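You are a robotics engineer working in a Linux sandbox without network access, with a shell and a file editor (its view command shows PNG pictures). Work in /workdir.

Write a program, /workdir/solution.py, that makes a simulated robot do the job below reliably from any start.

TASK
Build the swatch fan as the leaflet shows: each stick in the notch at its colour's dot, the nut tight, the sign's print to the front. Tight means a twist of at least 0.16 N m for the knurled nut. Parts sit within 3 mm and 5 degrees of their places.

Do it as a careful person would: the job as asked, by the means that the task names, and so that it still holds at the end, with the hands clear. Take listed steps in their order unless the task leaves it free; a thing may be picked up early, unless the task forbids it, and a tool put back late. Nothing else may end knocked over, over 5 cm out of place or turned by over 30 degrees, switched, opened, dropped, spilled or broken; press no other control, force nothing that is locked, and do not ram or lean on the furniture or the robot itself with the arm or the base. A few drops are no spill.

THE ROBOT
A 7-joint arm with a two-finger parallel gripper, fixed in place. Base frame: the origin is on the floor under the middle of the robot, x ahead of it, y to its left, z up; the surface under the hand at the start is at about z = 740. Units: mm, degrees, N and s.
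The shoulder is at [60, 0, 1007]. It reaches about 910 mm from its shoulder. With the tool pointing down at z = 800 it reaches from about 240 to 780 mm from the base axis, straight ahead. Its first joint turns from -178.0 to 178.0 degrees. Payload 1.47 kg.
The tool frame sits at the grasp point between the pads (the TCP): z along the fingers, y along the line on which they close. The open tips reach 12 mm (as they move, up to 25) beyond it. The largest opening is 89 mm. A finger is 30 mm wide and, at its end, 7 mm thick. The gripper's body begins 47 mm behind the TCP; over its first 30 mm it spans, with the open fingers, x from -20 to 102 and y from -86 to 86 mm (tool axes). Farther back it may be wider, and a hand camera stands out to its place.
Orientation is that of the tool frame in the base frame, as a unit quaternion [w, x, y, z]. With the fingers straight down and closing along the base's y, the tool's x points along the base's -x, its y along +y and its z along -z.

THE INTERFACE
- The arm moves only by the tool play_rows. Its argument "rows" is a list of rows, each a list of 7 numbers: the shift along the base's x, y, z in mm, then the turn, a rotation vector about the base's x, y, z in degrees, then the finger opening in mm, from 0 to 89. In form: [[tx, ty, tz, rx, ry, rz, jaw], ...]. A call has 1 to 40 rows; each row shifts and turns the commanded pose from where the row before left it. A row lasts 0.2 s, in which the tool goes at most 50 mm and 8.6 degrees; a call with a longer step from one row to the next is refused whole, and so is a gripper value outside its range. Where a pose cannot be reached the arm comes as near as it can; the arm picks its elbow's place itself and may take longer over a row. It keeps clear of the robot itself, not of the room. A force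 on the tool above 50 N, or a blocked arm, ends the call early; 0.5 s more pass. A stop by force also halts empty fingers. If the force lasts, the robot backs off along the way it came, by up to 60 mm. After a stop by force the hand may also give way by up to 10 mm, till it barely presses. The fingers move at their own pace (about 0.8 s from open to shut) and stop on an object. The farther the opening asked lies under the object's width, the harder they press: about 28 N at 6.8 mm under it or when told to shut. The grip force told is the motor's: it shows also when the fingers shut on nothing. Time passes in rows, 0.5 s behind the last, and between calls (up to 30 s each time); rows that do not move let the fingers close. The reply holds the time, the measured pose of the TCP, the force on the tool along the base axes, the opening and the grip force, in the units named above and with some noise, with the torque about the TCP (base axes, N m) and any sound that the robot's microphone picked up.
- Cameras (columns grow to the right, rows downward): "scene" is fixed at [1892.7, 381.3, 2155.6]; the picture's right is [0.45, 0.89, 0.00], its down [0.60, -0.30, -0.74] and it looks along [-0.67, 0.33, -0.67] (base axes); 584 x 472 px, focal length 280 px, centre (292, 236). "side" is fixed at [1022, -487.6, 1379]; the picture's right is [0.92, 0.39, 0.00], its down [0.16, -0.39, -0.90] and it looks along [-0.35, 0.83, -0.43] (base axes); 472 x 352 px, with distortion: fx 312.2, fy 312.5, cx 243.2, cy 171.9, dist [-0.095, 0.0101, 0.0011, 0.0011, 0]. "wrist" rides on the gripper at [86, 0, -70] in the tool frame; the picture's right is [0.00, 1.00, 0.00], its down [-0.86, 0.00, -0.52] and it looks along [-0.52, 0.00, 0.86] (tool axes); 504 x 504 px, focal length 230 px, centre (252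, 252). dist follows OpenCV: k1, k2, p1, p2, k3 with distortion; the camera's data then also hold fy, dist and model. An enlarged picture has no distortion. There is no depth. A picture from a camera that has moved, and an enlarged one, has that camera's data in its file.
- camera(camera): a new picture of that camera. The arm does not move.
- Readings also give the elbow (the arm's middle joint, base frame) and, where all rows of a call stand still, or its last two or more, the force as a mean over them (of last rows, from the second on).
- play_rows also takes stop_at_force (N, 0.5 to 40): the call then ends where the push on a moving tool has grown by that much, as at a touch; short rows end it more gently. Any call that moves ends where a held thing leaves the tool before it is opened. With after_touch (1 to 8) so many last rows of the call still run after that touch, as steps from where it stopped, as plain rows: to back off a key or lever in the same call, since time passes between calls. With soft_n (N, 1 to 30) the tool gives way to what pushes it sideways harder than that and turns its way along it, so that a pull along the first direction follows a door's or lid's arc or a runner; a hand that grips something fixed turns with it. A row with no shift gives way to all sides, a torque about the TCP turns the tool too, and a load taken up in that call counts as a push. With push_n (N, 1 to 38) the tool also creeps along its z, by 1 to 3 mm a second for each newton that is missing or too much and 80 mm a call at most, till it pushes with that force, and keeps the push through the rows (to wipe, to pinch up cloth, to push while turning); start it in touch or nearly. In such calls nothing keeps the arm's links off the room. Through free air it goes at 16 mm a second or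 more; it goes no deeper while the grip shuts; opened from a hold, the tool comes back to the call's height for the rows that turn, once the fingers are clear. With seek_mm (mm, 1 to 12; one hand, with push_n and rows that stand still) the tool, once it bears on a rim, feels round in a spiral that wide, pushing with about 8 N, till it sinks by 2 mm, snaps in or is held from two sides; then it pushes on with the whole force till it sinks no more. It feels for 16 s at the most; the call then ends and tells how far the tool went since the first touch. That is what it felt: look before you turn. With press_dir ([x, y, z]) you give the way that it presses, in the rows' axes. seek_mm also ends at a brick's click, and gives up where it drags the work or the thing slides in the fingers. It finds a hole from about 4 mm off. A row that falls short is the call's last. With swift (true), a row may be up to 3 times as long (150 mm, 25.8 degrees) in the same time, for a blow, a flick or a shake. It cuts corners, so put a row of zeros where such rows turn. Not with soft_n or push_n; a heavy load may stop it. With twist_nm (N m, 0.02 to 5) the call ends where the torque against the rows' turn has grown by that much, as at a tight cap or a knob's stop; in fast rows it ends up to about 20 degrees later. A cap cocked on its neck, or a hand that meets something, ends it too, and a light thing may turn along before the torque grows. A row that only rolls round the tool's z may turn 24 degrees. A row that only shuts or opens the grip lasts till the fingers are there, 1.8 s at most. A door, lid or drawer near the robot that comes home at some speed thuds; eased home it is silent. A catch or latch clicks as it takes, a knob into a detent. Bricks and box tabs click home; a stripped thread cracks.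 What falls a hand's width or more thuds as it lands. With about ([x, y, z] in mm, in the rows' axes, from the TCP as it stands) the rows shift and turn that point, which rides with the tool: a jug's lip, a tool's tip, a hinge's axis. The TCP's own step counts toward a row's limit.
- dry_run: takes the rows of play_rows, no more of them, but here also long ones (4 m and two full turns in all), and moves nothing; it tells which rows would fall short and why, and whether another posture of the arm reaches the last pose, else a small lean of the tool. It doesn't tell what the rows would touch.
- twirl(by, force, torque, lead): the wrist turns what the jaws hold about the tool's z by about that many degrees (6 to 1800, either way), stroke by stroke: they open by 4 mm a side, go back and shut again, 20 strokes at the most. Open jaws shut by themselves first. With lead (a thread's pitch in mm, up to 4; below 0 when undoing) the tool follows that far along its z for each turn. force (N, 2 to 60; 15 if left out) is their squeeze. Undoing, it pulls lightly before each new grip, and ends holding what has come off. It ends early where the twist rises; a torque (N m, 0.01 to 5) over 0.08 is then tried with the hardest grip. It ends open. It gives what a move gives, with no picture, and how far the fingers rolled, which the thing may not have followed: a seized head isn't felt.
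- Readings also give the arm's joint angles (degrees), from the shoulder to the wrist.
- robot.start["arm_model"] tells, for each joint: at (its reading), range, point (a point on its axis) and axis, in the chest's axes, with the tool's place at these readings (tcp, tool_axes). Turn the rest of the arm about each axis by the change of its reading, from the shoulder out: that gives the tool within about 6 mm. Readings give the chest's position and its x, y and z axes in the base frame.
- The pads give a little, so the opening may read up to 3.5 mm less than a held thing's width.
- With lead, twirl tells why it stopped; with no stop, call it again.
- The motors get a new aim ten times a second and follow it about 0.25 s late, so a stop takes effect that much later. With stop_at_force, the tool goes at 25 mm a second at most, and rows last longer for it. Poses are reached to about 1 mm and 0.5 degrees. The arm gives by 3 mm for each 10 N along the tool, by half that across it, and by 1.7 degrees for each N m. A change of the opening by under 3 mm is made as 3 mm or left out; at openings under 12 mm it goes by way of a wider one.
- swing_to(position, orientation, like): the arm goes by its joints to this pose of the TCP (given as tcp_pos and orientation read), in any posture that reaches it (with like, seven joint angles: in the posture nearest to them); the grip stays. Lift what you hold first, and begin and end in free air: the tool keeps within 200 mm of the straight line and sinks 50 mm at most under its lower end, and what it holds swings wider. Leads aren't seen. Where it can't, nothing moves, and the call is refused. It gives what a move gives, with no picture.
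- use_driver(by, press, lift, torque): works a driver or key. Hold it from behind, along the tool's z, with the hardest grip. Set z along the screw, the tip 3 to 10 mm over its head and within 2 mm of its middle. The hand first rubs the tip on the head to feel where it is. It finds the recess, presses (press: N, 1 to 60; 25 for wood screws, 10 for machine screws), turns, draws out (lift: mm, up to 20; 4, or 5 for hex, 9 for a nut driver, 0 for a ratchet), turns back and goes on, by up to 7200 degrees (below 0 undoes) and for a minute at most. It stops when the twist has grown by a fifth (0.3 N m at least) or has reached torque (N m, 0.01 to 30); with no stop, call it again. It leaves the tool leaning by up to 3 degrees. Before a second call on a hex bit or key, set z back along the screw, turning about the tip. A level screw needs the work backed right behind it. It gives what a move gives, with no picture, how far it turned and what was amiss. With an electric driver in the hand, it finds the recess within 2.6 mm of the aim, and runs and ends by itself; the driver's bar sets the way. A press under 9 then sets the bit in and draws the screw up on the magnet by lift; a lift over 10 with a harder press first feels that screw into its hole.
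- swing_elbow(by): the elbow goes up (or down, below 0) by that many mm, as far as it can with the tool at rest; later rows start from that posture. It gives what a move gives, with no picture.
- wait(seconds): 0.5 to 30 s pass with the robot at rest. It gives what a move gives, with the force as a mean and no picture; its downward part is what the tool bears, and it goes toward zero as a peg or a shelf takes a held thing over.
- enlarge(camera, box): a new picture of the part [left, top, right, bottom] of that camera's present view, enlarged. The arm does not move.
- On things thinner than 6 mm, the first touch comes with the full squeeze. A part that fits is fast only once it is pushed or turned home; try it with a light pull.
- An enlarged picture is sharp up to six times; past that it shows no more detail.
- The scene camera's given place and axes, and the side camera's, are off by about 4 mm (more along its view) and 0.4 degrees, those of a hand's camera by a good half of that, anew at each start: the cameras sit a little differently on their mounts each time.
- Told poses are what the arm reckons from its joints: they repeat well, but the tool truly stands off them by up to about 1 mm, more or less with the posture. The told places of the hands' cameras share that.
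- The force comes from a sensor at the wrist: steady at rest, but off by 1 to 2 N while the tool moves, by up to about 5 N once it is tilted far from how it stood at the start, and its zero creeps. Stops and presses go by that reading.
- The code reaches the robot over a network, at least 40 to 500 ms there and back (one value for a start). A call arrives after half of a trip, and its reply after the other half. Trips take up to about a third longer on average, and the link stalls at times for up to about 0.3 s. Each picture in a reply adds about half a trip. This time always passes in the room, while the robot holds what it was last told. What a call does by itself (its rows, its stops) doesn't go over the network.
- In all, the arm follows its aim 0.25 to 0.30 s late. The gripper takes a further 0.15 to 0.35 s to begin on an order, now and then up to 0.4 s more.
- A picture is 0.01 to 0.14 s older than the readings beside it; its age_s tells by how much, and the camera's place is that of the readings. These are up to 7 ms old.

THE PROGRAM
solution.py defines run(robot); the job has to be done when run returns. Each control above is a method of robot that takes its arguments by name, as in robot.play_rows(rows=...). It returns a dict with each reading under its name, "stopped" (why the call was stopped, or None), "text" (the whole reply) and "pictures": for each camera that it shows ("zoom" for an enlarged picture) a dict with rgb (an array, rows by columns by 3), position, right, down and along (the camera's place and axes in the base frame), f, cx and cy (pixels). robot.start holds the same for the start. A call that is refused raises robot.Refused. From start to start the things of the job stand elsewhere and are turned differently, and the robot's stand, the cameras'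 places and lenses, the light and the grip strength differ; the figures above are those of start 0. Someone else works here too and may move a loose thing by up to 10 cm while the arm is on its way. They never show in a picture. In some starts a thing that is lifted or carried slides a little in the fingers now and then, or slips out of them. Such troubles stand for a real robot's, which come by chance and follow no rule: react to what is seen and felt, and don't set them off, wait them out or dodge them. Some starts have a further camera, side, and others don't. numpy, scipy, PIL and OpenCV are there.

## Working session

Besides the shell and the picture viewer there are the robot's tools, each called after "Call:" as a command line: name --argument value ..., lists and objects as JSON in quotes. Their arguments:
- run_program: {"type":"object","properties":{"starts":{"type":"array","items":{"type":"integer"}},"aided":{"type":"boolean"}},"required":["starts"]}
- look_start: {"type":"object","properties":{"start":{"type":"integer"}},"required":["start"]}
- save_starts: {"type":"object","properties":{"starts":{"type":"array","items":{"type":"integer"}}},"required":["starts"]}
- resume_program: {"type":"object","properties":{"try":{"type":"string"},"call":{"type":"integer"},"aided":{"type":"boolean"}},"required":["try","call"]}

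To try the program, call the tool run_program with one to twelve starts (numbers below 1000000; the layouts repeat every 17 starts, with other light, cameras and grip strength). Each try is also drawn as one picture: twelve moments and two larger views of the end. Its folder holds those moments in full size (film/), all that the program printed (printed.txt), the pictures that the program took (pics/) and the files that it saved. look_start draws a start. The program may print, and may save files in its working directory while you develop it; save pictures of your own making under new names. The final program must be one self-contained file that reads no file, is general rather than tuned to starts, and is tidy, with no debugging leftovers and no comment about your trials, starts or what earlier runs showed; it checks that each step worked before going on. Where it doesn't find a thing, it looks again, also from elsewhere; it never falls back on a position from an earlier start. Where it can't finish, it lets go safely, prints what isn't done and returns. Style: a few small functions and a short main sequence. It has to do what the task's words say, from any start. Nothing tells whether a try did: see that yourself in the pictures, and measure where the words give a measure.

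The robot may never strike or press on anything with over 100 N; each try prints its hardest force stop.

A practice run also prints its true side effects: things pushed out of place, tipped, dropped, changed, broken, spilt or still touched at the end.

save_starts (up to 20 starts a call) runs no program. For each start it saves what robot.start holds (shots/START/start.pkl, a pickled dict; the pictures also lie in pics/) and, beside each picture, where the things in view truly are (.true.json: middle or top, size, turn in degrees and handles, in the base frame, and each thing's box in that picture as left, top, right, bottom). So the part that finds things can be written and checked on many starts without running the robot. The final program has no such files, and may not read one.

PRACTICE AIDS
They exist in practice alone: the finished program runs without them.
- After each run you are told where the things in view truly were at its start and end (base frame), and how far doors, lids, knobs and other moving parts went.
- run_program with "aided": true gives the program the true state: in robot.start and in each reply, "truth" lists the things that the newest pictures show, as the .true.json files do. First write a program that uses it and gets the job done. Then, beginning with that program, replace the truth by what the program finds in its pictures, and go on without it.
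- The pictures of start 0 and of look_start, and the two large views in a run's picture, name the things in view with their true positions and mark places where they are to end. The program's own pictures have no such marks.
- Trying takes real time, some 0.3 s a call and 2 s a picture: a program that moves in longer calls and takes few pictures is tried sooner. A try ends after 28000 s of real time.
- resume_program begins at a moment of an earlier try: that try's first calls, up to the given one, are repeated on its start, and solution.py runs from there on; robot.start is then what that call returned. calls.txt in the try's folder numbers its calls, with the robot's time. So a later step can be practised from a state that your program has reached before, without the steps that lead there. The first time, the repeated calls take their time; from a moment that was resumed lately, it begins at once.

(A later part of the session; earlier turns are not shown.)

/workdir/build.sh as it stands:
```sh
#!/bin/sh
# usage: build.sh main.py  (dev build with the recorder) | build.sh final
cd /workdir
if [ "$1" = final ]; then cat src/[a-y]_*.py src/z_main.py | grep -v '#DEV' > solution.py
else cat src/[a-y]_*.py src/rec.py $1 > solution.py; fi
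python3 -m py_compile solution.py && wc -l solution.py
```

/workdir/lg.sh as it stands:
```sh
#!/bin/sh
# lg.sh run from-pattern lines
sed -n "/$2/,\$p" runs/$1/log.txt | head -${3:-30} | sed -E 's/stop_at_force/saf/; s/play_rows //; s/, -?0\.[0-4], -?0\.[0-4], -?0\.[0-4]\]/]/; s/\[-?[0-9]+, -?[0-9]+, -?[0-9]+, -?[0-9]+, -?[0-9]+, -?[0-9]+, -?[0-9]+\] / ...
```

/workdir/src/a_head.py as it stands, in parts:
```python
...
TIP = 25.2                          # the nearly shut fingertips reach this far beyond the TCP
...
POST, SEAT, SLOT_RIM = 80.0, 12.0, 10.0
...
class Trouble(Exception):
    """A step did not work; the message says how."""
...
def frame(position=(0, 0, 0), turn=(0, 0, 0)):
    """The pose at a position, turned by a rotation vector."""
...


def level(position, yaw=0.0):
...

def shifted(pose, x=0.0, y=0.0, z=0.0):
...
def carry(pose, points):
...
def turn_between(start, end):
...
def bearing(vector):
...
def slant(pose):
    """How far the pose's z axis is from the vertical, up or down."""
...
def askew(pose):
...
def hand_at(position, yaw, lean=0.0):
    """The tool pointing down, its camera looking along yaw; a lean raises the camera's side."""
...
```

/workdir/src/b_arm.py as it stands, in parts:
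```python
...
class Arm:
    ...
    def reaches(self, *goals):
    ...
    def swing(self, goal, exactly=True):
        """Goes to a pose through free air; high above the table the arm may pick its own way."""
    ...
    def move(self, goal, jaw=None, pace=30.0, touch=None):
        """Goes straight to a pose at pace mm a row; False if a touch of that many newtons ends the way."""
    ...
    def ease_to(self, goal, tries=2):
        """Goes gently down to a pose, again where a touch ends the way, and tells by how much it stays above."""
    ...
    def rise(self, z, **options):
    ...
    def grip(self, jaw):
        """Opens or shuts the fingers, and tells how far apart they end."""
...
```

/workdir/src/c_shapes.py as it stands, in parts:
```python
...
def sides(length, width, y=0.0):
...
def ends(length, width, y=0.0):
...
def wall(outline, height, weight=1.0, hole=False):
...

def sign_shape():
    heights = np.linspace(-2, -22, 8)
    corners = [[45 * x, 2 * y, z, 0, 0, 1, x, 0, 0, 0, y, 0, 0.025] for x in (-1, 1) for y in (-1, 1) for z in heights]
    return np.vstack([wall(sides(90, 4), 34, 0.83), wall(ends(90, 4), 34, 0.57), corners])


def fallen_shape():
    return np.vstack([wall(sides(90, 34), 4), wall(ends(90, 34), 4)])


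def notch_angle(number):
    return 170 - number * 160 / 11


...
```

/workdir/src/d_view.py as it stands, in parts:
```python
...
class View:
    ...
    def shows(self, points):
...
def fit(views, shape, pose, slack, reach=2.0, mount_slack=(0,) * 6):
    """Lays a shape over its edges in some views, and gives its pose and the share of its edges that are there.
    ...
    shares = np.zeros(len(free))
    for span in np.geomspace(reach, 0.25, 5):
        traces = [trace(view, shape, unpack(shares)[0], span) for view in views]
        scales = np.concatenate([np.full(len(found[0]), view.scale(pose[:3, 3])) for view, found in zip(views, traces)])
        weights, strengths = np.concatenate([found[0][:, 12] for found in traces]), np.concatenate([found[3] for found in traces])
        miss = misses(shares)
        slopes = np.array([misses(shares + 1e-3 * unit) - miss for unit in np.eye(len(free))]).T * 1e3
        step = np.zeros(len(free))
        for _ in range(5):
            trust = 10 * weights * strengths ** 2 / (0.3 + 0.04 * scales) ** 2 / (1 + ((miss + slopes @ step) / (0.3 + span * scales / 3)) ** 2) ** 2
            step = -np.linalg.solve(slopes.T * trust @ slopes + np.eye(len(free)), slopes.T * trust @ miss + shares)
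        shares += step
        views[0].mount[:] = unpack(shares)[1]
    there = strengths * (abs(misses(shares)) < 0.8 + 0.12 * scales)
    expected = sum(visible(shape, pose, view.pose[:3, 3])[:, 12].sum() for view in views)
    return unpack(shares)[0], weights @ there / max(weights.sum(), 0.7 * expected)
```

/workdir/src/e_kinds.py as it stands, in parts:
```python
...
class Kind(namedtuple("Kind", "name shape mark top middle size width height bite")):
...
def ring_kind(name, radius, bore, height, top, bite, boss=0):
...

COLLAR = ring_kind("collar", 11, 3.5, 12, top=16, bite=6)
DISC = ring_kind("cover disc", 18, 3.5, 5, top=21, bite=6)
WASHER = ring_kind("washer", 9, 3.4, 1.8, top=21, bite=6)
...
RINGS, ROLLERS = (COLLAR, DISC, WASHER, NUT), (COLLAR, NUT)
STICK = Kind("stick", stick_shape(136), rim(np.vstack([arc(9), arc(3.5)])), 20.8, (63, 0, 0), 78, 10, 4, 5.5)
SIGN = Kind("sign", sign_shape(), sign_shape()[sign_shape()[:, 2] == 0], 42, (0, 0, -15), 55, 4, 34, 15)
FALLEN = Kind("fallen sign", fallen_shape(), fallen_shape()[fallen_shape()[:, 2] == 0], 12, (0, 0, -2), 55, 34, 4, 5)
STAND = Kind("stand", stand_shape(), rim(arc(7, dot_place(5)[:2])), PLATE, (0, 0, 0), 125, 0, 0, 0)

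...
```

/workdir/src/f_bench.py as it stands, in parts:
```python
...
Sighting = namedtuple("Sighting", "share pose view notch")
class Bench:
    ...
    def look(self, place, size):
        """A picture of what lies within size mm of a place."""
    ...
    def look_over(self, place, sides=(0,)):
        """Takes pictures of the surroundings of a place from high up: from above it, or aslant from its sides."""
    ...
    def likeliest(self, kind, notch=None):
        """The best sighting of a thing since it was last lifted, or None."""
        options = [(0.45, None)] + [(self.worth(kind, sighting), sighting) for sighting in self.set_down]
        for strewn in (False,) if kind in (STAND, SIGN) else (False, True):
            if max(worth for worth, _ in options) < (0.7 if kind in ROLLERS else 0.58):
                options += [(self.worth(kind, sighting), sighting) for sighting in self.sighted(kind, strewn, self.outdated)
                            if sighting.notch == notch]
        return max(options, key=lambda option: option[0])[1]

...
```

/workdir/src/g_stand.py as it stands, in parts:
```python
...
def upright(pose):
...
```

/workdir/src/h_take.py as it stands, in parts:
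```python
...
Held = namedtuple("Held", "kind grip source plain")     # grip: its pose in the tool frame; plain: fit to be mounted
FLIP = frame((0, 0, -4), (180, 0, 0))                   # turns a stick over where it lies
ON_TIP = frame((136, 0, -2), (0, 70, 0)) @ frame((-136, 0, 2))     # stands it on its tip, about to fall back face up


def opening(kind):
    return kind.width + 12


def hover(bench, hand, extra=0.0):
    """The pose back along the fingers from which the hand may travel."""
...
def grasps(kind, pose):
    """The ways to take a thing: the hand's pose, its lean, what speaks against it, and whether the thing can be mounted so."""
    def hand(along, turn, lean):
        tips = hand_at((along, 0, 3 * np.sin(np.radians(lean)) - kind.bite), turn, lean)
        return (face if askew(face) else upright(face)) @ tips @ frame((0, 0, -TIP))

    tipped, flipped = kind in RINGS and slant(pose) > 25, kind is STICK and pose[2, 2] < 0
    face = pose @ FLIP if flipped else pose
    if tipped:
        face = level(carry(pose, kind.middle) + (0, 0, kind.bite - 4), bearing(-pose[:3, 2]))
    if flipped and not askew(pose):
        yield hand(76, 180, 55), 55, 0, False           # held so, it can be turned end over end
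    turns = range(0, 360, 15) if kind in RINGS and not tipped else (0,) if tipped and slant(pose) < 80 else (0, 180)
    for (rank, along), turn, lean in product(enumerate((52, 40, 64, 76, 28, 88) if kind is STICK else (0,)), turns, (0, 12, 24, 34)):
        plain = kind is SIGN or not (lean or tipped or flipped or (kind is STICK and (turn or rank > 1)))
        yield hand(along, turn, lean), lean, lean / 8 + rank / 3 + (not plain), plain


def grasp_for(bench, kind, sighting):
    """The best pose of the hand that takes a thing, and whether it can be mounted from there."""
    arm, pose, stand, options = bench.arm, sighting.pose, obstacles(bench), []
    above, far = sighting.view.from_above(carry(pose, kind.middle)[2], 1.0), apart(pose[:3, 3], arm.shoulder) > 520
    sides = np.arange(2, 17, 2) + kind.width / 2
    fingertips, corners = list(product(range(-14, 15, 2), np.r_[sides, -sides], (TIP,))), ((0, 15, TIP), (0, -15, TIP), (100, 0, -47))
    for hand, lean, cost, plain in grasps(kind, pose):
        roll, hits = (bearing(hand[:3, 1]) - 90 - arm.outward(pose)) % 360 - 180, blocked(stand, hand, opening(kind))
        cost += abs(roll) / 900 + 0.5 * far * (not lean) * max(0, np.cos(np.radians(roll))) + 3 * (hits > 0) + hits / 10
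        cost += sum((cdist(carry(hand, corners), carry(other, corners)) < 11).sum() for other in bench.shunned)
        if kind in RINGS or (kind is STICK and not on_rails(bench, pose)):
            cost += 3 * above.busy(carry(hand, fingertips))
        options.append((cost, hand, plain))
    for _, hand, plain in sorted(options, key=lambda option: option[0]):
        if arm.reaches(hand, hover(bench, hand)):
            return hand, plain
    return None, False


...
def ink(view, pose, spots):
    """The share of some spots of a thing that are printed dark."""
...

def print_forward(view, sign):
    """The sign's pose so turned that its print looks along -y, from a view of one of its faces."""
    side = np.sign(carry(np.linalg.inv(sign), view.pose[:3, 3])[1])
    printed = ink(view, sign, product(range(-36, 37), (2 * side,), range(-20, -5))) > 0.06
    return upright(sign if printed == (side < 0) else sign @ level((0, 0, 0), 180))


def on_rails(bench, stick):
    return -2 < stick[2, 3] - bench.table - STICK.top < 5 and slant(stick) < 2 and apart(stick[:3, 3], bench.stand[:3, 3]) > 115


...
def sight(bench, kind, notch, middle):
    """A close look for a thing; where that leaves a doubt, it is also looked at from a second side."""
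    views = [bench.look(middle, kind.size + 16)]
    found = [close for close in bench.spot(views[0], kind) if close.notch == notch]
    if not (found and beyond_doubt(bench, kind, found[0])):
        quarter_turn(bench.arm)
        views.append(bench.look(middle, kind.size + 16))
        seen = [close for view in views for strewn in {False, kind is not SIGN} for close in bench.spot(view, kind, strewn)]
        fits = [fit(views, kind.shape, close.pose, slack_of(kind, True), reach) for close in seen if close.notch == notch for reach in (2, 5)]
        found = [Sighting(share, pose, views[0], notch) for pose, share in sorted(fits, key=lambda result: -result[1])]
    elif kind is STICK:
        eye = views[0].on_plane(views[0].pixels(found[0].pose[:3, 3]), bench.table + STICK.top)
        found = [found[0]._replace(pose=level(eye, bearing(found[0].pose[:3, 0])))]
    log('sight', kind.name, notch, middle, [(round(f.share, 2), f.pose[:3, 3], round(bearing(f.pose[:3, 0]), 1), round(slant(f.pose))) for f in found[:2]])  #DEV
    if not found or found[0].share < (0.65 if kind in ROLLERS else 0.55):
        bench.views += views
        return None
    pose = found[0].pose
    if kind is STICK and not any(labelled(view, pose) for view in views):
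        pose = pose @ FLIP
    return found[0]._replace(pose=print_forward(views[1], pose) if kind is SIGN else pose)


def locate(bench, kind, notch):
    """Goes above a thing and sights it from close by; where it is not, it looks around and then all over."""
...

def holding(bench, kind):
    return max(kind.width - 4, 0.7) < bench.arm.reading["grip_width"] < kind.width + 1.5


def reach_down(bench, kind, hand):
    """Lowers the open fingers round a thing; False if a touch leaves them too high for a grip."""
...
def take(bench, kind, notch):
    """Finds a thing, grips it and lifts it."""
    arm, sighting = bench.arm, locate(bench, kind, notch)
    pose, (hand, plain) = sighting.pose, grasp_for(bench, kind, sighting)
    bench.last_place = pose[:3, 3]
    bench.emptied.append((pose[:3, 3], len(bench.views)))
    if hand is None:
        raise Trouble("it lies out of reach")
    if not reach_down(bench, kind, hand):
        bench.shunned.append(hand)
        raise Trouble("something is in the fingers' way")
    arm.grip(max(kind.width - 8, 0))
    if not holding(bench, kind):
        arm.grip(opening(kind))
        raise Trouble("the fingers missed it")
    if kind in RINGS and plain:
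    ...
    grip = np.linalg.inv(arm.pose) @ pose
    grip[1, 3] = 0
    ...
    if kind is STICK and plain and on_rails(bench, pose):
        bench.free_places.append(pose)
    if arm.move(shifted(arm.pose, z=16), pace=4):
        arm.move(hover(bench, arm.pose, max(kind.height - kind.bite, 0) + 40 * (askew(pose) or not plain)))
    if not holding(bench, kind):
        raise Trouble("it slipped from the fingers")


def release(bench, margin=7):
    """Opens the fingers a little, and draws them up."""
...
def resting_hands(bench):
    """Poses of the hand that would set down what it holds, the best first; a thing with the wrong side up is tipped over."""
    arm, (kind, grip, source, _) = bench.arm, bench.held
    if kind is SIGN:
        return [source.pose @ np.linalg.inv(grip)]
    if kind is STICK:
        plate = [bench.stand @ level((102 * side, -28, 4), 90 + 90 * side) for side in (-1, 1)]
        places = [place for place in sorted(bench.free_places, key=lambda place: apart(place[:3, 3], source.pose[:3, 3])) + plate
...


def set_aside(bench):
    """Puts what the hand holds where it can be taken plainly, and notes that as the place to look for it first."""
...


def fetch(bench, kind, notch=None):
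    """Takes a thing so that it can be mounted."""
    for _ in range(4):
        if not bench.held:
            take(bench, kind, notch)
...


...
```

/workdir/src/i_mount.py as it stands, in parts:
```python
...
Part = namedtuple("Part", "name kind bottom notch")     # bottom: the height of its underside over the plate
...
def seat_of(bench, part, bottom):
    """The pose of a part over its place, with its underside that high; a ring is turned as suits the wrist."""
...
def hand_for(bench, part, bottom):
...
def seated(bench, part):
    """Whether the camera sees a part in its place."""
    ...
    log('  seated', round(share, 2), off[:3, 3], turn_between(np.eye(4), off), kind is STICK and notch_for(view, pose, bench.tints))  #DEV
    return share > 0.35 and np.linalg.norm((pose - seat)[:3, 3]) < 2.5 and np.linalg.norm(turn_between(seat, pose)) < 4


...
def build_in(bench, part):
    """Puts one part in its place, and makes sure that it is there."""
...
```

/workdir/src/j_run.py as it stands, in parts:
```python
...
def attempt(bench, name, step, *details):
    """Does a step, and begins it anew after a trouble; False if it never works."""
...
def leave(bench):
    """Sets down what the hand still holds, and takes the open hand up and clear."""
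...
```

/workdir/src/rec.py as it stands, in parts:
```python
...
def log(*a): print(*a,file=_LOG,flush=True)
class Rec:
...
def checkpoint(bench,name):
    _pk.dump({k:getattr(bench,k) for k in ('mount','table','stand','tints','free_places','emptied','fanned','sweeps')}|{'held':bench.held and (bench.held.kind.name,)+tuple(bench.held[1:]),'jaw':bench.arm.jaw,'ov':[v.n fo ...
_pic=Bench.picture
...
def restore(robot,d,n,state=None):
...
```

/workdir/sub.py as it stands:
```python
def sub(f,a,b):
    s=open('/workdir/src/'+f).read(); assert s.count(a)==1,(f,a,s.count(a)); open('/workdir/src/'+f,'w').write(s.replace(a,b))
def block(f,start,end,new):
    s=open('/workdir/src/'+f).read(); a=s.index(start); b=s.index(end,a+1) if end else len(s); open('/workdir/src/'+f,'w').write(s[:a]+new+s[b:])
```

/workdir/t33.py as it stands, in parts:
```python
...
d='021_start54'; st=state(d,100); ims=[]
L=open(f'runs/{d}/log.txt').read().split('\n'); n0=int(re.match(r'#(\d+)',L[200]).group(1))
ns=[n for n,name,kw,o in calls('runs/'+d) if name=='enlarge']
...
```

View /workdir/v/a.png

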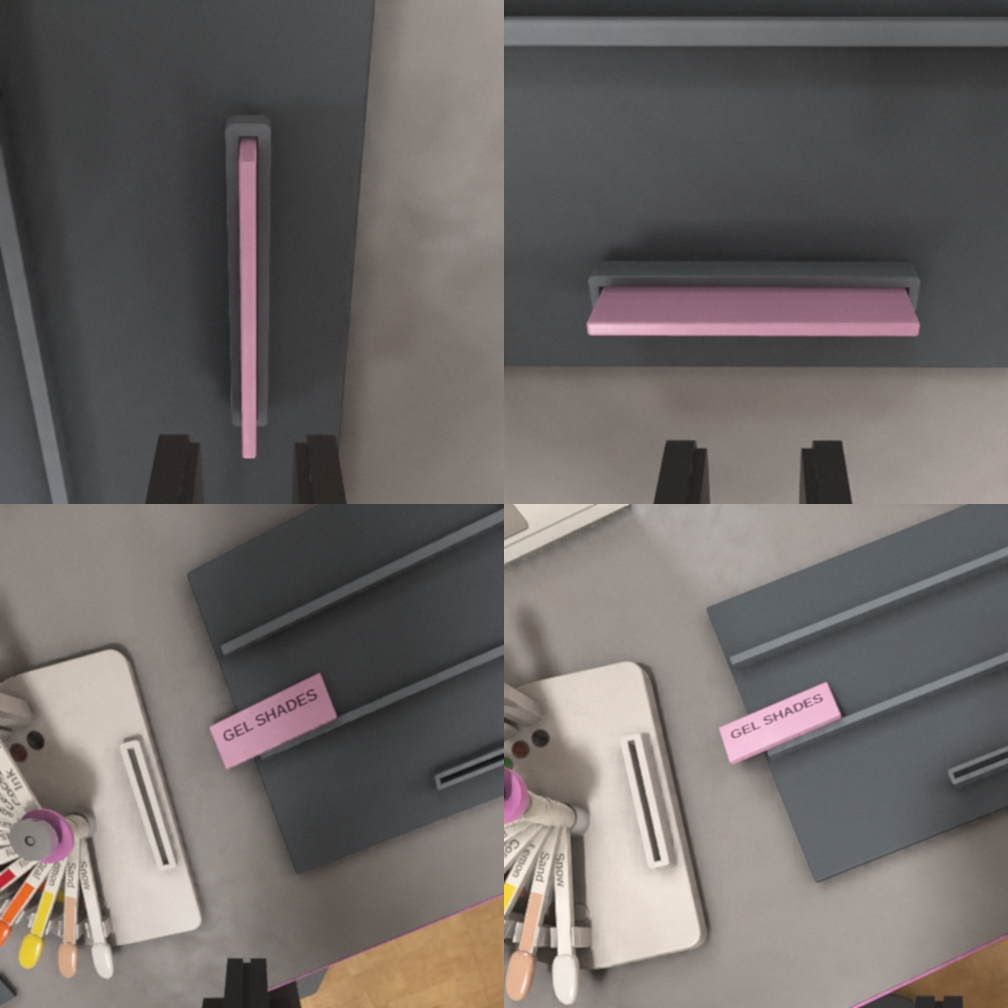

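```bash
cd /workdir && cp -r src src_old5 && cat > /tmp/e.py <<'EOF'
import sys; sys.path.insert(0,'/workdir')
from sub import *
block('c_shapes.py','def sign_shape():','def fallen_shape','''def sign_shape(length, height):
    """The sign as it stands in a slot."""
    heights = np.linspace(-2, 12 - height, 8)
    corners = [[length / 2 * x, 2 * y, z, 0, 0, 1, x, 0, 0, 0, y, 0, height / 1360] for x in (-1, 1) for y in (-1, 1) for z in heights]
    return np.vstack([wall(sides(length, 4), height, 0.83), wall(ends(length, 4), height, 0.57), corners])


''')
block('c_shapes.py','def fallen_shape','def notch_angle','')
block('e_kinds.py','COLLAR = ring_kind','DISC = ring_kind','''def sign_kind(name, shape, top, width, height, bite):
    return Kind(name, shape, shape[shape[:, 2] == 0], top, (0, 0, -height / 2), 55, width, height, bite)


COLLAR = ring_kind("collar", 11, 3.5, 12, top=16, bite=6)
''')
block('e_kinds.py','SIGN = Kind','STAND = Kind','''SIGN = sign_kind("sign", sign_shape(90, 34), top=42, width=4, height=34, bite=15)
ON_END = sign_kind("sign on its end", sign_shape(34, 90), top=98, width=4, height=90, bite=35)
FALLEN = sign_kind("fallen sign", np.vstack([wall(sides(90, 34), 4), wall(ends(90, 34), 4)]), top=12, width=34, height=4, bite=5)
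SIGNS = SIGN, ON_END, FALLEN
''')
sub('f_bench.py','(0.7 if kind in ROLLERS else 0.58)','(0.7 if kind in (*ROLLERS, FALLEN) else 0.58)')
sub('h_take.py','(0.65 if kind in ROLLERS else 0.55)','(0.65 if kind in (*ROLLERS, FALLEN) else 0.55)')
sub('h_take.py','    return kind.width + 12\n','    return kind.width + (24 if kind is ON_END else 12)\n')
block('h_take.py','    if flipped and not askew(pose):','def grasp_for','''    if flipped and not askew(pose):
        yield hand(76, 180, 55), 55, 0, False           # held aslant, a thing can be turned end over end
    if kind is FALLEN:
        yield from ((hand(along, turn, 45), 45, 0, False) for along, turn in ((10, 0), (-10, 180)))
    if kind is ON_END:
        yield hand(8, 180, -45), -45, 0, False
        return
    turns = range(0, 360, 15) if kind in RINGS and not tipped else (0,) if tipped and slant(pose) < 80 else (0, 180)
    alongs = (52, 40, 64, 76, 28, 88) if kind is STICK else (0, 25, -25) if kind is FALLEN else (0,)
    for (rank, along), turn, lean in product(enumerate(alongs), turns, (0, 12, 24, 34)):
        plain = kind is SIGN or not (lean or tipped or flipped or kind is FALLEN or (kind is STICK and (turn or rank > 1)))
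        yield hand(along, turn, lean), lean, lean / 8 + rank / 3 + (not plain), plain


''')
sub('h_take.py','''def on_rails(bench, stick):''','''def top_side(views, sign):
    """0 or 180: the turn that brings x to the top edge of a sign on its end. The print is nearer to that edge."""
    def print_at(side):
        return sum(ink(view, sign, product(side * np.arange(3, 9), (face_toward(view, sign),), range(-75, -10))) for view in views)
    log('  ink', print_at(1), print_at(-1))  #DEV
    return 0 if print_at(1) > print_at(-1) else 180


def on_rails(bench, stick):''')
block('h_take.py','def print_forward','def top_side','''def face_toward(view, sign):
    """The y of the sign's face that a view shows."""
    return 2 * np.sign(carry(np.linalg.inv(sign), view.pose[:3, 3])[1])


def print_forward(view, sign):
    """The sign's pose so turned that its print looks along -y, from a view of one of its faces."""
    face = face_toward(view, sign)
    printed = ink(view, sign, product(range(-36, 37), (face,), range(-20, -5))) > 0.06
    return upright(sign if printed == (face < 0) else sign @ level((0, 0, 0), 180))


''')
sub('h_take.py','''def holding(bench, kind):''','''def locate_sign(bench):
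    """How the sign is found once it has been handled: upright in its holder, on its end there, or fallen."""
    holder, views = bench.holder, []
    for side in (90, -90):
        bench.arm.swing(hand_at((*holder[:2, 3], bench.travel + 30), bearing(holder[:3, 0]) + side) @ frame((30, 0, 0)), exactly=False)
        views.append(bench.look(holder[:3, 3] + (0, 0, 20), 75))
    for kind in (ON_END, SIGN):
        starts = [holder @ frame((0, 0, -SIGN.height), (tilt, 0, 0)) @ frame((0, 0, kind.height)) for tilt in (0, 2, -2, 4, -4, 6, -6)]
        pose, share = max((fit(views, kind.shape, start, (2, 1, 1, 1, 1, 1)) for start in starts), key=lambda result: result[1])
        log('  holder', kind.name, round(share, 2), (np.linalg.inv(holder) @ pose)[:3, 3], turn_between(holder, pose))  #DEV
        if share > 0.6:
            pose = print_forward(views[0], pose) if kind is SIGN else starts[0] @ level((0, 0, 0), top_side(views, pose))
            bench.arm.grip(opening(kind))
            return kind, Sighting(share, pose, views[0], None)
    return FALLEN, locate(bench, FALLEN, None)


def holding(bench, kind):''')
sub('h_take.py','''    arm, sighting = bench.arm, locate(bench, kind, notch)
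    pose, (hand, plain) = sighting.pose, grasp_for(bench, kind, sighting)
''','''    kind, sighting = locate_sign(bench) if kind is SIGN and bench.holder is not None else (kind, locate(bench, kind, notch))
    arm, pose, (hand, plain) = bench.arm, sighting.pose, grasp_for(bench, kind, sighting)
''')
sub('h_take.py','''        bench.free_places.append(pose)
''','''        bench.free_places.append(pose)
    if kind is SIGN and bench.holder is None:
        bench.holder = pose
''')
sub('h_take.py','''    if kind is SIGN:
        return [source.pose @ np.linalg.inv(grip)]
    if kind is STICK:
''','''    if kind in SIGNS:
        places = [bench.holder @ level((0, 0, 0), turn) @ place for place in IN_HOLDER[kind.name] for turn in (0, 180)]
        hands = [hand for place in places if (hand := place @ np.linalg.inv(grip))[2, 2] < -0.6]
    elif kind is STICK:
''')
sub('h_take.py','''# stands it on its tip, about to fall back face up
''','''# stands it on its tip, about to fall back face up
IN_HOLDER = {SIGN.name: [frame()],                      # how the sign is put in its holder, a quarter turn nearer to upright
             ON_END.name: [frame((-45, 0, -17), (0, -90, 0))],
             FALLEN.name: [level((0, 0, 11), 90) @ frame(turn=(0, pitch, 0)) @ frame((0, 0, 2)) for pitch in (90, -90)] + [frame((0, 0, -18))]}
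''')
block('h_take.py','def set_aside','def fetch','''def lower(bench, hand):
    """Lowers what the hand holds to its resting place; where the sign meets its holder's rim, it tries a little aside."""
    arm, kind, offsets = bench.arm, bench.held.kind, [(0, 0, 0)]
    if kind in SIGNS:
        steps = product((0,) if kind is FALLEN else np.arange(-2, 3) * 1.1, np.arange(-7, 8) * 0.7, (0,))
        offsets = sorted(steps, key=np.linalg.norm) @ bench.holder[:3, :3].T
    for offset in offsets:
        goal = shifted(hand, *offset)
        arm.rise(goal[2, 3] + 17)
        if arm.move(shifted(goal, z=17), pace=5, touch=5) and arm.ease_to(goal, 1) < 6:
            break
        log('  poke', offset, round(arm.pose[2, 3] - goal[2, 3], 1))  #DEV


def set_aside(bench):
    """Puts what the hand holds where it can be taken plainly, and notes that as the place to look for it first."""
    arm, (kind, grip, source, _) = bench.arm, bench.held
    for hand in resting_hands(bench):
        above = shifted(hand, z=bench.travel + 60 - hand[2, 3])
        if arm.reaches(hand, above):
            arm.swing(above)
            lower(bench, hand)
            release(bench, 12)
            bench.look_over(bench.last_place)
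            if kind in RINGS or not askew(hand @ grip):
                bench.set_down = [Sighting(1.3, upright(hand @ grip), bench.views[-1], source.notch)]
            return
    raise Trouble("there is no place to set it down")


''')
sub('h_take.py','''    for _ in range(4):
        if not bench.held:''','''    for _ in range(5):
        if not bench.held:''')
sub('rec.py',"('mount','table','stand','tints','free_places','emptied','fanned','sweeps')}","('mount','table','stand','tints','free_places','emptied','fanned','sweeps','holder')}")
EOF
python3 /tmp/e.py && cat > mains/sign.py <<'EOF'


def run(robot):
    robot = Rec(robot)
    bench = restore(robot, '023_start75', 433)
    bench.arm.jaw = bench.arm.reading['grip_width']
    bench.holder = level((375.68, -362.7, 781.34), 86.5)
    first=[True]
    def step(bench, *a):
        if first and first.pop():
            bench.last_place = carry(bench.arm.pose, (0, 0, 20)); bench.outdated=len(bench.views); raise Trouble('resumed')
        return build_in(bench, *a)
    ok = attempt(bench, "the sign", step, Part("the sign", SIGN, 0, None))
    leave(bench); print(ok)
EOF
./build.sh mains/sign.py; sed -n 444,447p runs/023_start75/calls.txt | cut -c1-150
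```

```text
1396 solution.py
444 1003.2 s swing_to
445 1004.1 s play_rows
446 1005.1 s play_rows
447 1006.7 s swing_to
```

Call:
resume_program --try "023_start75" --call 444

```text
start 75: the program ran to its end; ended at 1012 s after 17 calls; force stops 0; side effects: none; picture: runs/024_start75/film.png
truly, at the start (base frame, mm): swatch fan stand middle [475.0, -28.0, 787.0], turned -13.0 degrees; spacer collar middle [348.0, 207.0, 751.0], turned 23.0 degrees; white swatch stick middle [492.0, -262.0, 760.0], turned -94.0 degrees; beige swatch stick middle [492.0, 286.0, 760.0], turned -86.0 degrees; yellow swatch stick middle [484.0, -396.0, 760.0], turned -94.0 degrees; orange swatch stick middle [498.0, 196.0, 760.0], turned -86.0 degrees; red swatch stick middle [486.0, -352.0, 760.0], turned -94.0 degrees; pink swatch stick middle [487.0, 376.0, 760.0], turned -86.0 degrees; purple swatch stick middle [500.0, 151.0, 760.0], turned -86.0 degrees; blue swatch stick middle [481.0, -441.0, 760.0], turned -94.0 degrees; teal swatch stick middle [489.0, 331.0, 760.0], turned -86.0 degrees; green swatch stick middle [495.0, -217.0, 760.0], turned -94.0 degrees; brown swatch stick middle [495.0, 241.0, 760.0], turned -86.0 degrees; black swatch stick middle [489.0, -307.0, 760.0], turned -94.0 degrees; cover disc middle [384.0, 257.0, 759.0], turned -86.0 degrees; steel washer middle [389.0, 177.0, 761.0], turned -86.0 degrees
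truly, at the end (base frame, mm): swatch fan stand middle [475.0, -28.0, 787.0], turned -13.0 degrees; spacer collar middle [472.0, -42.0, 760.0], turned -34.0 degrees; white swatch stick middle [413.0, -18.0, 769.0], turned 68.0 degrees; beige swatch stick middle [422.0, -4.0, 773.0], turned 53.0 degrees; yellow swatch stick middle [432.0, 7.0, 777.0], turned 38.0 degrees; orange swatch stick middle [446.0, 16.0, 781.0], turned 23.0 degrees; red swatch stick middle [462.0, 20.0, 785.0], turned 9.0 degrees; pink swatch stick middle [478.0, 21.0, 790.0], turned -6.0 degrees; purple swatch stick middle [493.0, 18.0, 794.0], turned -20.0 degrees; blue swatch stick middle [507.0, 10.0, 798.0], turned -35.0 degrees; teal swatch stick middle [519.0, -1.0, 802.0], turned -49.0 degrees; green swatch stick middle [528.0, -14.0, 806.0], turned -63.0 degrees; brown swatch stick middle [534.0, -29.0, 810.0], turned -78.0 degrees; black swatch stick middle [535.0, -45.0, 814.0], turned -93.0 degrees; cover disc middle [471.0, -41.0, 816.0], turned 171.0 degrees; steel washer middle [472.0, -43.0, 819.0], turned -169.0 degrees
Trouble with the sign: resumed
True
```

```bash
cd /workdir && ./lg.sh 024_start75 "== the sign" 40 200; tail -3 runs/024_start75/calls.txt; head -3 runs/024_start75/calls.txt
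```

```text
== the sign
TROUBLE the sign resumed
#2 994.4s {(1, [0.0, 0.0, 20.2], 4.0)} [459.1, -100.5, 914.9] F [0.1, -0.4, -0.4] w 4.0 14.7 
#3 995.9s {(2, [0.0, 0.0, 0.0], 0.0)} [459.0, -100.5, 914.7] F [0.0, -0.4, -0.3] w 4.0 25.6 
#4 swing_to {'position': [325.7733608883823, -211.91992015769648, 989.5999999999999], 'like': [-27.574805953315032, -50.511595807225916, -18.25045911257737, 162.76114332433164, 0.5197757446867168, 38.
#5 998.3s {(7, [-133.2, -111.4, 74.9, -7.0, -29.8, -1.7], 0.0)} [325.5, -211.6, 989.7] F [0.1, -0.2, -0.3] w 4.0 26.0 
#6 pic
#7 1000.0s swing_to {} [381.5, -81.5, 989.4] F [0.0, -0.5, -0.4] w 4.0 25.2 
#8 pic
#9 1001.7s swing_to {} [394.8, 59.5, 990.2] F [0.0, -0.2, -0.4] w 4.0 25.7 
#10 pic
#11 swing_to {'position': [426.7034054862319, -20.583706820457785, 932.2280600943375], 'like': [-41.39430732267737, -35.74172412284845, 39.273233234262825, 153.11280978448445, 28.71327182991708, 43.48
#12 1005.8s {(14, [31.9, -80.1, -58.0, 42.2, 0.9, -95.4], 0.0)} [427.2, -20.6, 931.9] F [-0.1, -0.3, -0.4] w 4.0 25.2 
#13 1007.3s swing_to {} [442.7, -60.5, 903.8] F [0.3, -0.2, -0.5] w 4.0 25.6 
#14 1008.8s swing_to {} [459.5, -101.6, 874.9] F [-0.1, -0.2, -0.3] w 4.0 25.7 
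#15 pic
  seated 0.37 [0.26 0.23 0.2 ] [-0.47 -0.46  0.1 ] False
== the sign @ 15
#16 1010.4s {(3, [0.0, 0.0, 79.9], 0.0)} [458.5, -100.2, 954.4] F [0.0, -0.3, -0.5] w 4.0 25.7 
#17 1012.3s {(2, [0.0, 0.0, 0.0], 89.0)} [458.5, -100.2, 955.4] F [-0.1, -0.3, -0.3] w 88.8 0.1 
457 1009.0 s enlarge
458 1010.4 s play_rows
459 1012.3 s play_rows
1 2.0 s play_rows
2 5.7 s swing_to
3 5.9 s enlarge
```

View /workdir/runs/024_start75/film.png

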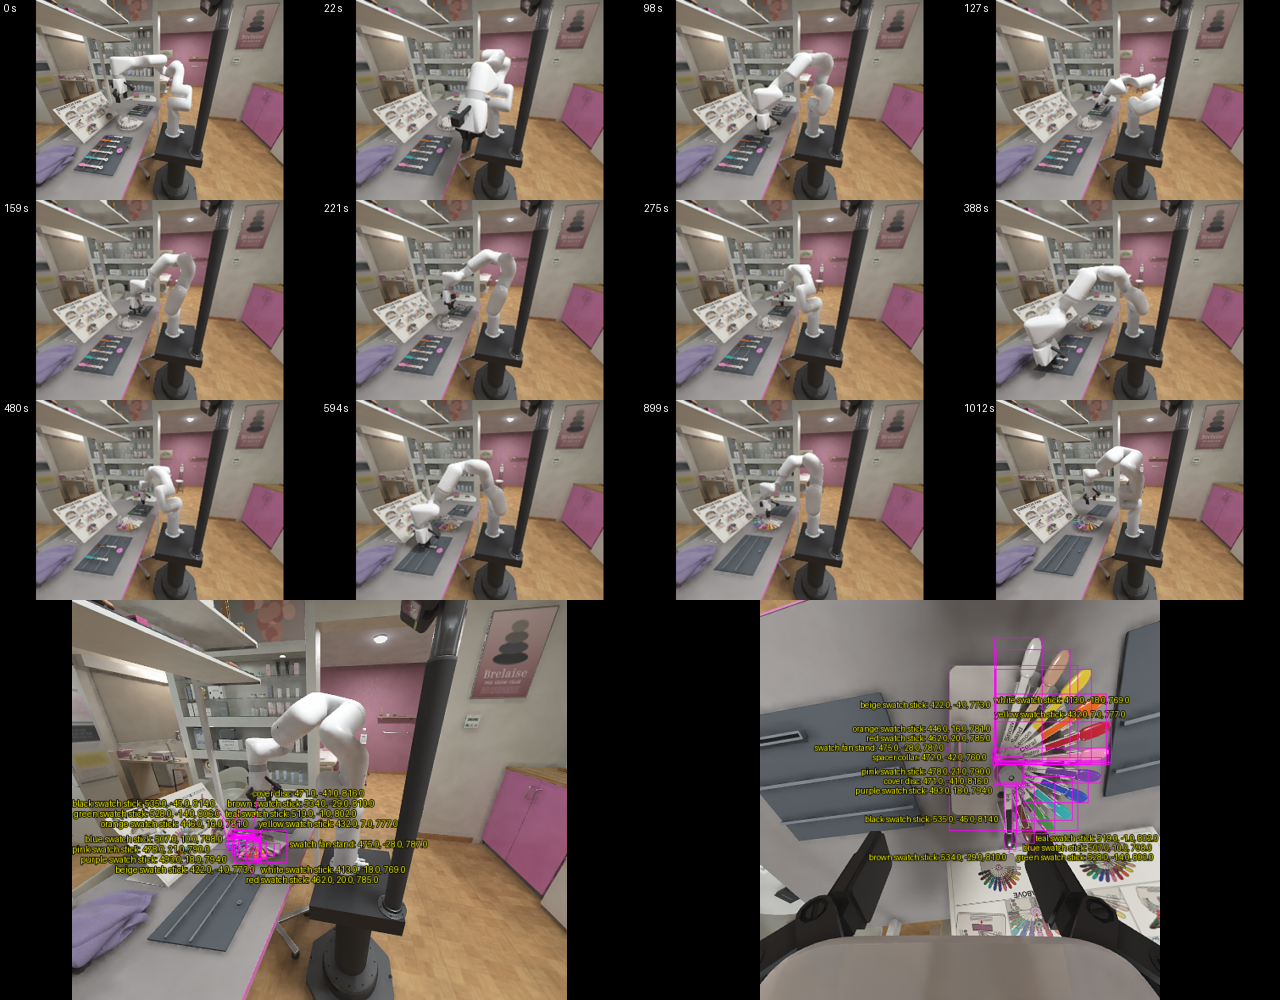

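```bash
cd /workdir && python3 - <<'EOF'
import glob,re,collections
res=collections.defaultdict(list)
for f in sorted(glob.glob('runs/02[13]*/log.txt')):
    cur=None
    for l in open(f):
        if l.startswith('== ') and '@' not in l: cur=l[3:].strip()
        m=re.match(r'\s+seated ([\d.]+)',l)
        if m: res[cur].append(float(m.group(1)))
for k,v in res.items(): print(k,len(v),sorted(v)[:7],max(v))
EOF
```

```text
the collar 18 [0.66, 0.66, 0.66, 0.68, 0.7, 0.71, 0.74] 0.9
the white stick 18 [0.83, 0.84, 0.89, 0.91, 0.92, 0.94, 0.95] 0.99
the beige stick 18 [0.72, 0.75, 0.78, 0.8, 0.83, 0.85, 0.89] 0.98
the yellow stick 18 [0.82, 0.83, 0.86, 0.9, 0.91, 0.93, 0.93] 0.98
the orange stick 18 [0.82, 0.88, 0.88, 0.91, 0.91, 0.92, 0.93] 0.98
the red stick 18 [0.87, 0.9, 0.9, 0.9, 0.92, 0.93, 0.93] 0.98
the pink stick 18 [0.85, 0.85, 0.91, 0.91, 0.93, 0.94, 0.94] 0.98
the purple stick 18 [0.83, 0.89, 0.9, 0.9, 0.9, 0.91, 0.91] 0.97
the blue stick 18 [0.86, 0.87, 0.88, 0.88, 0.89, 0.9, 0.9] 0.96
the teal stick 18 [0.76, 0.83, 0.85, 0.86, 0.86, 0.86, 0.88] 0.97
the green stick 18 [0.79, 0.86, 0.86, 0.86, 0.88, 0.89, 0.9] 0.95
the brown stick 18 [0.82, 0.84, 0.86, 0.86, 0.86, 0.86, 0.87] 0.94
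the black stick 18 [0.71, 0.77, 0.78, 0.78, 0.78, 0.8, 0.82] 0.95
the cover disc 18 [0.82, 0.83, 0.84, 0.85, 0.85, 0.86, 0.86] 0.91
the washer 18 [0.59, 0.62, 0.65, 0.65, 0.66, 0.67, 0.7] 0.79
the nut 18 [0.86, 0.87, 0.91, 0.92, 0.92, 0.93, 0.93] 0.98
tightening the nut 36 [0.84, 0.86, 0.86, 0.88, 0.88, 0.91, 0.92] 0.99
the sign 17 [0.63, 0.81, 0.84, 0.87, 0.88, 0.88, 0.88] 0.97
```

```bash
cd /workdir && python3 - <<'EOF'
from sub import *
sub('i_mount.py','return share > 0.35 and','return share > 0.45 and')
EOF
cat > mksign.py <<'EOF'
import sys,glob,re,os
d=sys.argv[1]; shares=eval(sys.argv[2])
txt=open(f'runs/{d}/log.txt').read()
ck=int(re.search(r'== tightening the nut @ (\d+)',txt).group(1))
ref=len(re.findall('REFUSED',txt[:txt.index('== tightening the nut @')]))
open('mains/sign.py','w').write(f'''

def run(robot):
    robot = Rec(robot)
    bench = restore(robot, {d!r}, {ck}); arm=bench.arm
    part=Part("the sign", SIGN, 0, None); log('empty slot'); seated(bench,part)
    for trial,share in enumerate({shares}):
        first=[True]
        def step(bench):
            if first and first.pop():
                if trial==0: fetch(bench,SIGN)
                else:
                    seat=seat_of(bench,part,0); hand=hand_at(seat[:3,3]+(0,0,TIP-15),bearing(seat[:3,0])); arm.swing(hover(bench,hand)); arm.grip(16); reach_down(bench,SIGN,hand); arm.grip(0)
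                    bench.held=Held(SIGN,np.linalg.inv(arm.pose)@seat,Sighting(1,seat,None,None),True); bench.outdated=len(bench.views); arm.move(shifted(arm.pose,z=16),pace=4); arm.rise(bench.travel+19)
                a=bench.holder@np.linalg.inv(bench.held.grip); b=hand_for(bench,part,POST+16); a[2,3]=b[2,3]
                mid=level(a[:3,3]+share*(b-a)[:3,3],share*turn_between(a,b)[2])@level(-a[:3,3])@a
                arm.swing(mid); log('INJECT',share,arm.pose[:3,3])
                dd=(b-a)[:3,3]; dd=dd/np.linalg.norm(dd)*min(12,(1-share)*np.linalg.norm(dd)/4)
                arm.reading=robot.play_rows(rows=[[*dd.tolist(),0,0,0,9]]*3); arm.grip(0)
                raise Trouble('injected drop')
            return build_in(bench, part)
        ok = attempt(bench, "the sign", step); print(trial,ok); bench.look_over(bench.stand[:3,3],(-1,1))
        if not ok: break
    leave(bench)
''')
os.system('./build.sh mains/sign.py'); print('resume at',ck-ref)
EOF
python3 mksign.py 023_start75 "(0.3,0.6,0.85)"; grep "^#433" runs/023_start75/log.txt | cut -c1-60; sed -n 430,434p runs/023_start75/calls.txt
```

```text
1406 solution.py
resume at 432
#433 enlarge {'box': [208, 223, 294, 309]}
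430 948.4 s play_rows
431 949.3 s play_rows
432 949.5 s enlarge
433 981.3 s swing_to
434 983.0 s play_rows
```

Call:
resume_program --try "023_start75" --call 432

```text
start 75: the program ran to its end; ended at 2784 s after 774 calls; force stops 0; side effects: none; picture: runs/025_start75/film.png
truly, at the start (base frame, mm): swatch fan stand middle [475.0, -28.0, 787.0], turned -13.0 degrees; spacer collar middle [348.0, 207.0, 751.0], turned 23.0 degrees; white swatch stick middle [492.0, -262.0, 760.0], turned -94.0 degrees; beige swatch stick middle [492.0, 286.0, 760.0], turned -86.0 degrees; yellow swatch stick middle [484.0, -396.0, 760.0], turned -94.0 degrees; orange swatch stick middle [498.0, 196.0, 760.0], turned -86.0 degrees; red swatch stick middle [486.0, -352.0, 760.0], turned -94.0 degrees; pink swatch stick middle [487.0, 376.0, 760.0], turned -86.0 degrees; purple swatch stick middle [500.0, 151.0, 760.0], turned -86.0 degrees; blue swatch stick middle [481.0, -441.0, 760.0], turned -94.0 degrees; teal swatch stick middle [489.0, 331.0, 760.0], turned -86.0 degrees; green swatch stick middle [495.0, -217.0, 760.0], turned -94.0 degrees; brown swatch stick middle [495.0, 241.0, 760.0], turned -86.0 degrees; black swatch stick middle [489.0, -307.0, 760.0], turned -94.0 degrees; cover disc middle [384.0, 257.0, 759.0], turned -86.0 degrees; steel washer middle [389.0, 177.0, 761.0], turned -86.0 degrees
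truly, at the end (base frame, mm): 
Trouble with the sign: injected drop
Trouble with the sign: something is in the fingers' way
0 True
Trouble with the sign: injected drop
Trouble with the sign: it slipped from the fingers
Trouble with the sign: it is not to be found within reach
Trouble with the sign: it is not to be found within reach
Trouble with the sign: it is not to be found within reach
Trouble with the sign: it is not to be found within reach
Trouble with the sign: it is not to be found within reach
Trouble with the sign: it is not to be found within reach
1 False
```

```bash
cd /workdir && grep -v "^#" runs/025_start75/log.txt | head -90 | sed -E 's/array//g; s/ +/ /g' | cut -c1-150
```

```text
empty slot
 seated 0.44 [1.22 0.04 0.22] [ 0.06 -0.17 -0.39] False
== the sign
guess 0.88 [ 375.85 -362.8 781.19] 0 True
sight sign None [ 375.76 -362.76 764.19] [(0.9, ([ 375.76, -362.57, 781.42]), 86.5, 1), (0.9, ([ 375.76, -362.57, 781.42]), 86.5, 1)]
INJECT 0.3 [ 400.4 -283.8 895.3]
TROUBLE the sign injected drop
 holder sign on its end 0.13 [ 0.03 -9.95 59.49] [-0.34 -6.56 -0.05]
 holder sign 0.21 [ 1.02 -4.02 -0.1 ] [-0.34 -3.45 -0.04]
guess 0.99 [ 395.38 -277.71 754.41] 3 True
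sight fallen sign None [ 395.32 -277.63 752.42] [(0.86, ([ 394.94, -277.44, 751.8 ]), 107.6, 0), (0.86, ([ 394.94, -277.44, 751.8 ]), 107.6, 0)]
TROUBLE the sign something is in the fingers' way
 holder sign on its end 0.13 [-0.08 -3.2 60.32] [-0.17 -2.36 0.09]
 holder sign 0.22 [ 0.19 -3.2 -0.84] [-0.25 -1.6 0.07]
guess 0.99 [ 395.11 -277.45 752.96] 2 True
sight fallen sign None [ 395.13 -277.38 750.96] [(0.99, ([ 394.77, -277.46, 751.34]), 107.5, 0), (0.99, ([ 394.77, -277.46, 751.34]), 107.5, 0)]
 holder sign on its end 0.03 [ 0.4 6.12 55.65] [0.08 4.01 0.05]
 holder sign 0.18 [0.42 3.21 1.37] [0.25 2.02 0.38]
guess 1.3 [ 375.76 -362.57 763.42] 0 True
sight fallen sign None [ 375.76 -362.57 761.42] [(0.93, ([ 375.6 , -363.62, 763.45]), 86.8, 0), (0.93, ([ 375.6 , -363.62, 763.45]), 86.8, 0)]
 holder sign on its end 0.7 [ 0.24 -1.52 56.61] [-0.24 -2.03 0.02]
 ink 0.36153846153846153 0.07692307692307693
 holder sign on its end 0.11 [ 0.62 0.65 56.28] [-0.2 -0.78 0.02]
 holder sign 0.9 [-0.43 0.17 -0.2 ] [0.09 2.48 0.08]
 stand 0.37 [-0.09 -0.01 0. ] -0.12
 feel 0.1
 stand 0.36 [-0.05 0.09 0. ] -0.0
 held 0.64 [1.16 0.18 0. ] [-0.04 -0.08 0.06]
 slot 3.2 [0.61 0.44 3.2 ] [-0.5, -0.2, 0.2] [0.03, 0.0, 0.02]
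 seated 0.83 [-0.69 -0.51 0.1 ] [-0.3 0.56 -0.17] False
== the sign @ 171
== the sign
INJECT 0.6 [ 426.1 -205.9 896.5]
TROUBLE the sign injected drop
 holder sign on its end 0.12 [ 0.1 -6.59 55.38] [-0.15 -2.72 0.01]
 holder sign 0.21 [ 0.55 3.91 -0.71] [ 0.36 6.19 -0.12]
guess 0.99 [ 404.6 -143.38 742.64] 0 True
sight fallen sign None [ 404.59 -143.38 740.64] [(0.79, ([ 404.26, -143.13, 743.47]), 153.7, 1), (0.78, ([ 404.25, -143.13, 743.46]), 153.7, 1)]
TROUBLE the sign it slipped from the fingers
 holder sign on its end 0.13 [ 0.23 6.56 59.68] [0.19 4.03 0.05]
 holder sign 0.21 [-0.49 -4.4 0.71] [-0.4 -5.35 0.04]
guess 0.7 [ 410.66 -177.42 802.28] 3 True
sight fallen sign None [ 410.65 -177.33 800.29] [(0.56, ([ 367.98, -231.75, 746.27]), 86.8, 1), (0.56, ([ 367.91, -231.74, 746.15]), 86.8, 1)]
guess 0.73 [ 415.52 -204.95 776.15] 4 True
sight fallen sign None [ 415.4 -204.93 774.15] [(0.51, ([ 490.86, -218.46, 758.44]), -178.1, 10), (0.51, ([ 490.97, -218.43, 758.36]), -178.1, 10)]
guess 0.75 [ 556.33 -245.93 751.39] 1 True
sight fallen sign None [ 556.31 -245.94 749.4 ] [(0.51, ([ 536.85, -215.15, 746.81]), 176.5, 0), (0.47, ([ 552.16, -243.85, 748.29]), 86.6, 1)]
guess 0.68 [ 492.44 -217.91 757.34] 10 True
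sight fallen sign None [ 492.11 -217.81 755.37] [(0.57, ([ 547.5 , -244.91, 758.36]), 86.3, 7), (0.52, ([ 435.5 , -235.93, 745.89]), 86.6, 1)]
guess 0.76 [ 540.94 -253.04 763.93] 6 True
sight fallen sign None [ 541.08 -253.18 761.94] [(0.45, ([ 536.72, -215.61, 745.85]), 176.6, 1), (0.45, ([ 536.72, -215.6 , 745.84]), 176.6, 1)]
guess 0.69 [ 435.66 -235.45 744.53] 1 True
sight fallen sign None [ 435.67 -235.48 742.53] [(0.43, ([ 414.62, -205.28, 753.43]), 175.9, 3), (0.42, ([ 414.4 , -204.61, 752.21]), 176.8, 11)]
guess 0.71 [446.41 170.28 761.56] 7 True
sight fallen sign None [446.17 170.37 759.57] [(0.49, ([509.23, 145.82, 748.15]), 3.0, 1), (0.49, ([509.23, 145.77, 748.09]), 2.9, 1)]
guess 0.67 [ 483.63 -720.48 762.43] 1 True
sight fallen sign None [ 483.66 -720.49 760.43] [(0.48, ([ 554.9 , -759.54, 745.33]), 110.1, 1), (0.47, ([ 554.9 , -759.55, 745.33]), 110.1, 1)]
TROUBLE the sign it is not to be found within reach
 holder sign on its end 0.14 [-0.19 -6.47 60.43] [-0.23 -4.25 0.01]
 holder sign 0.2 [ 0.17 3.81 -0.65] [ 0.43 6.24 -0.07]
guess 0.85 [ 520.64 -767.81 751.28] 2 False
guess 0.79 [ 531.32 -754.63 766.69] 3 False
guess 0.68 [ 540.18 -727.39 742.77] 0 True
sight fallen sign None [ 540.18 -727.39 740.77] [(0.44, ([ 586.88, -711.43, 744.32]), 109.9, 0), (0.44, ([ 586.88, -711.43, 744.32]), 109.9, 0)]
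guess 0.8 [ 554.34 -762.31 745.64] 1 False
guess 0.75 [ 589.56 -749.16 745.6 ] 0 False
guess 0.9 [ 538.91 -764.73 751.46] 1 False
guess 0.72 [ 571.77 -755.27 745.42] 1 False
guess 0.73 [ 586.75 -710.81 744.92] 1 False
TROUBLE the sign it is not to be found within reach
 holder sign on its end 0.11 [-0.17 5.62 56. ] [0.19 4.49 0.26]
 holder sign 0.21 [ 0.19 -4.21 0.6 ] [-0.5 -5.33 0.04]
guess 0.71 [ 562.45 -720.49 744.11] 0 True
sight fallen sign None [ 562.45 -720.48 742.11] [(0.47, ([ 596.78, -708.28, 744.98]), 109.9, 1), (0.47, ([ 596.79, -708.33, 744.93]), 109.9, 1)]
guess 0.73 [ 597.89 -733.83 768.59] 1 False
guess 0.67 [ 602.17 -706.99 744.36] 1 False
guess 0.67 [ 536.08 -682.03 762.2 ] 1 False
guess 0.74 [ 644.12 -676.26 744.13] 0 False
guess 0.72 [ 544.56 -704.59 765.62] 4 True
sight fallen sign None [ 544.62 -704.72 763.62] [(0.45, ([ 580.43, -713.01, 744.35]), 110.1, 1), (0.45, ([ 567.2 , -720.38, 743.16]), 109.9, 0)]
guess 0.69 [ 602.94 -673.85 762.58] 2 True
sight fallen sign None [ 602.97 -673.92 760.59] [(0.55, ([ 623.76, -700.99, 751.51]), 19.9, 0), (0.55, ([ 623.76, -700.98, 751.5 ]), 19.9, 0)]
guess 0.82 [ 624.88 -733.09 746.84] 0 False
TROUBLE the sign it is not to be found within reach
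 holder sign on its end 0.14 [ 0.43 -6.69 60.15] [-0.23 -4.43 -0.07]
 holder sign 0.21 [-0.5 -4.48 1.12] [-0.39 -5.3 -0.09]
guess 0.79 [ 657.88 -715.91 755.72] 0 False
guess 0.78 [ 641.2 -716.68 765.36] 1 False
guess 0.77 [242.48 -74.64 754.96] 13 True
sight fallen sign None [242.79 -74.3 753.02] [(0.38, ([ 237.43, -113.2 , 740.13]), 89.9, 7), (0.37, ([235.77, 51.62, 743.63]), 89.9, 2)]
```

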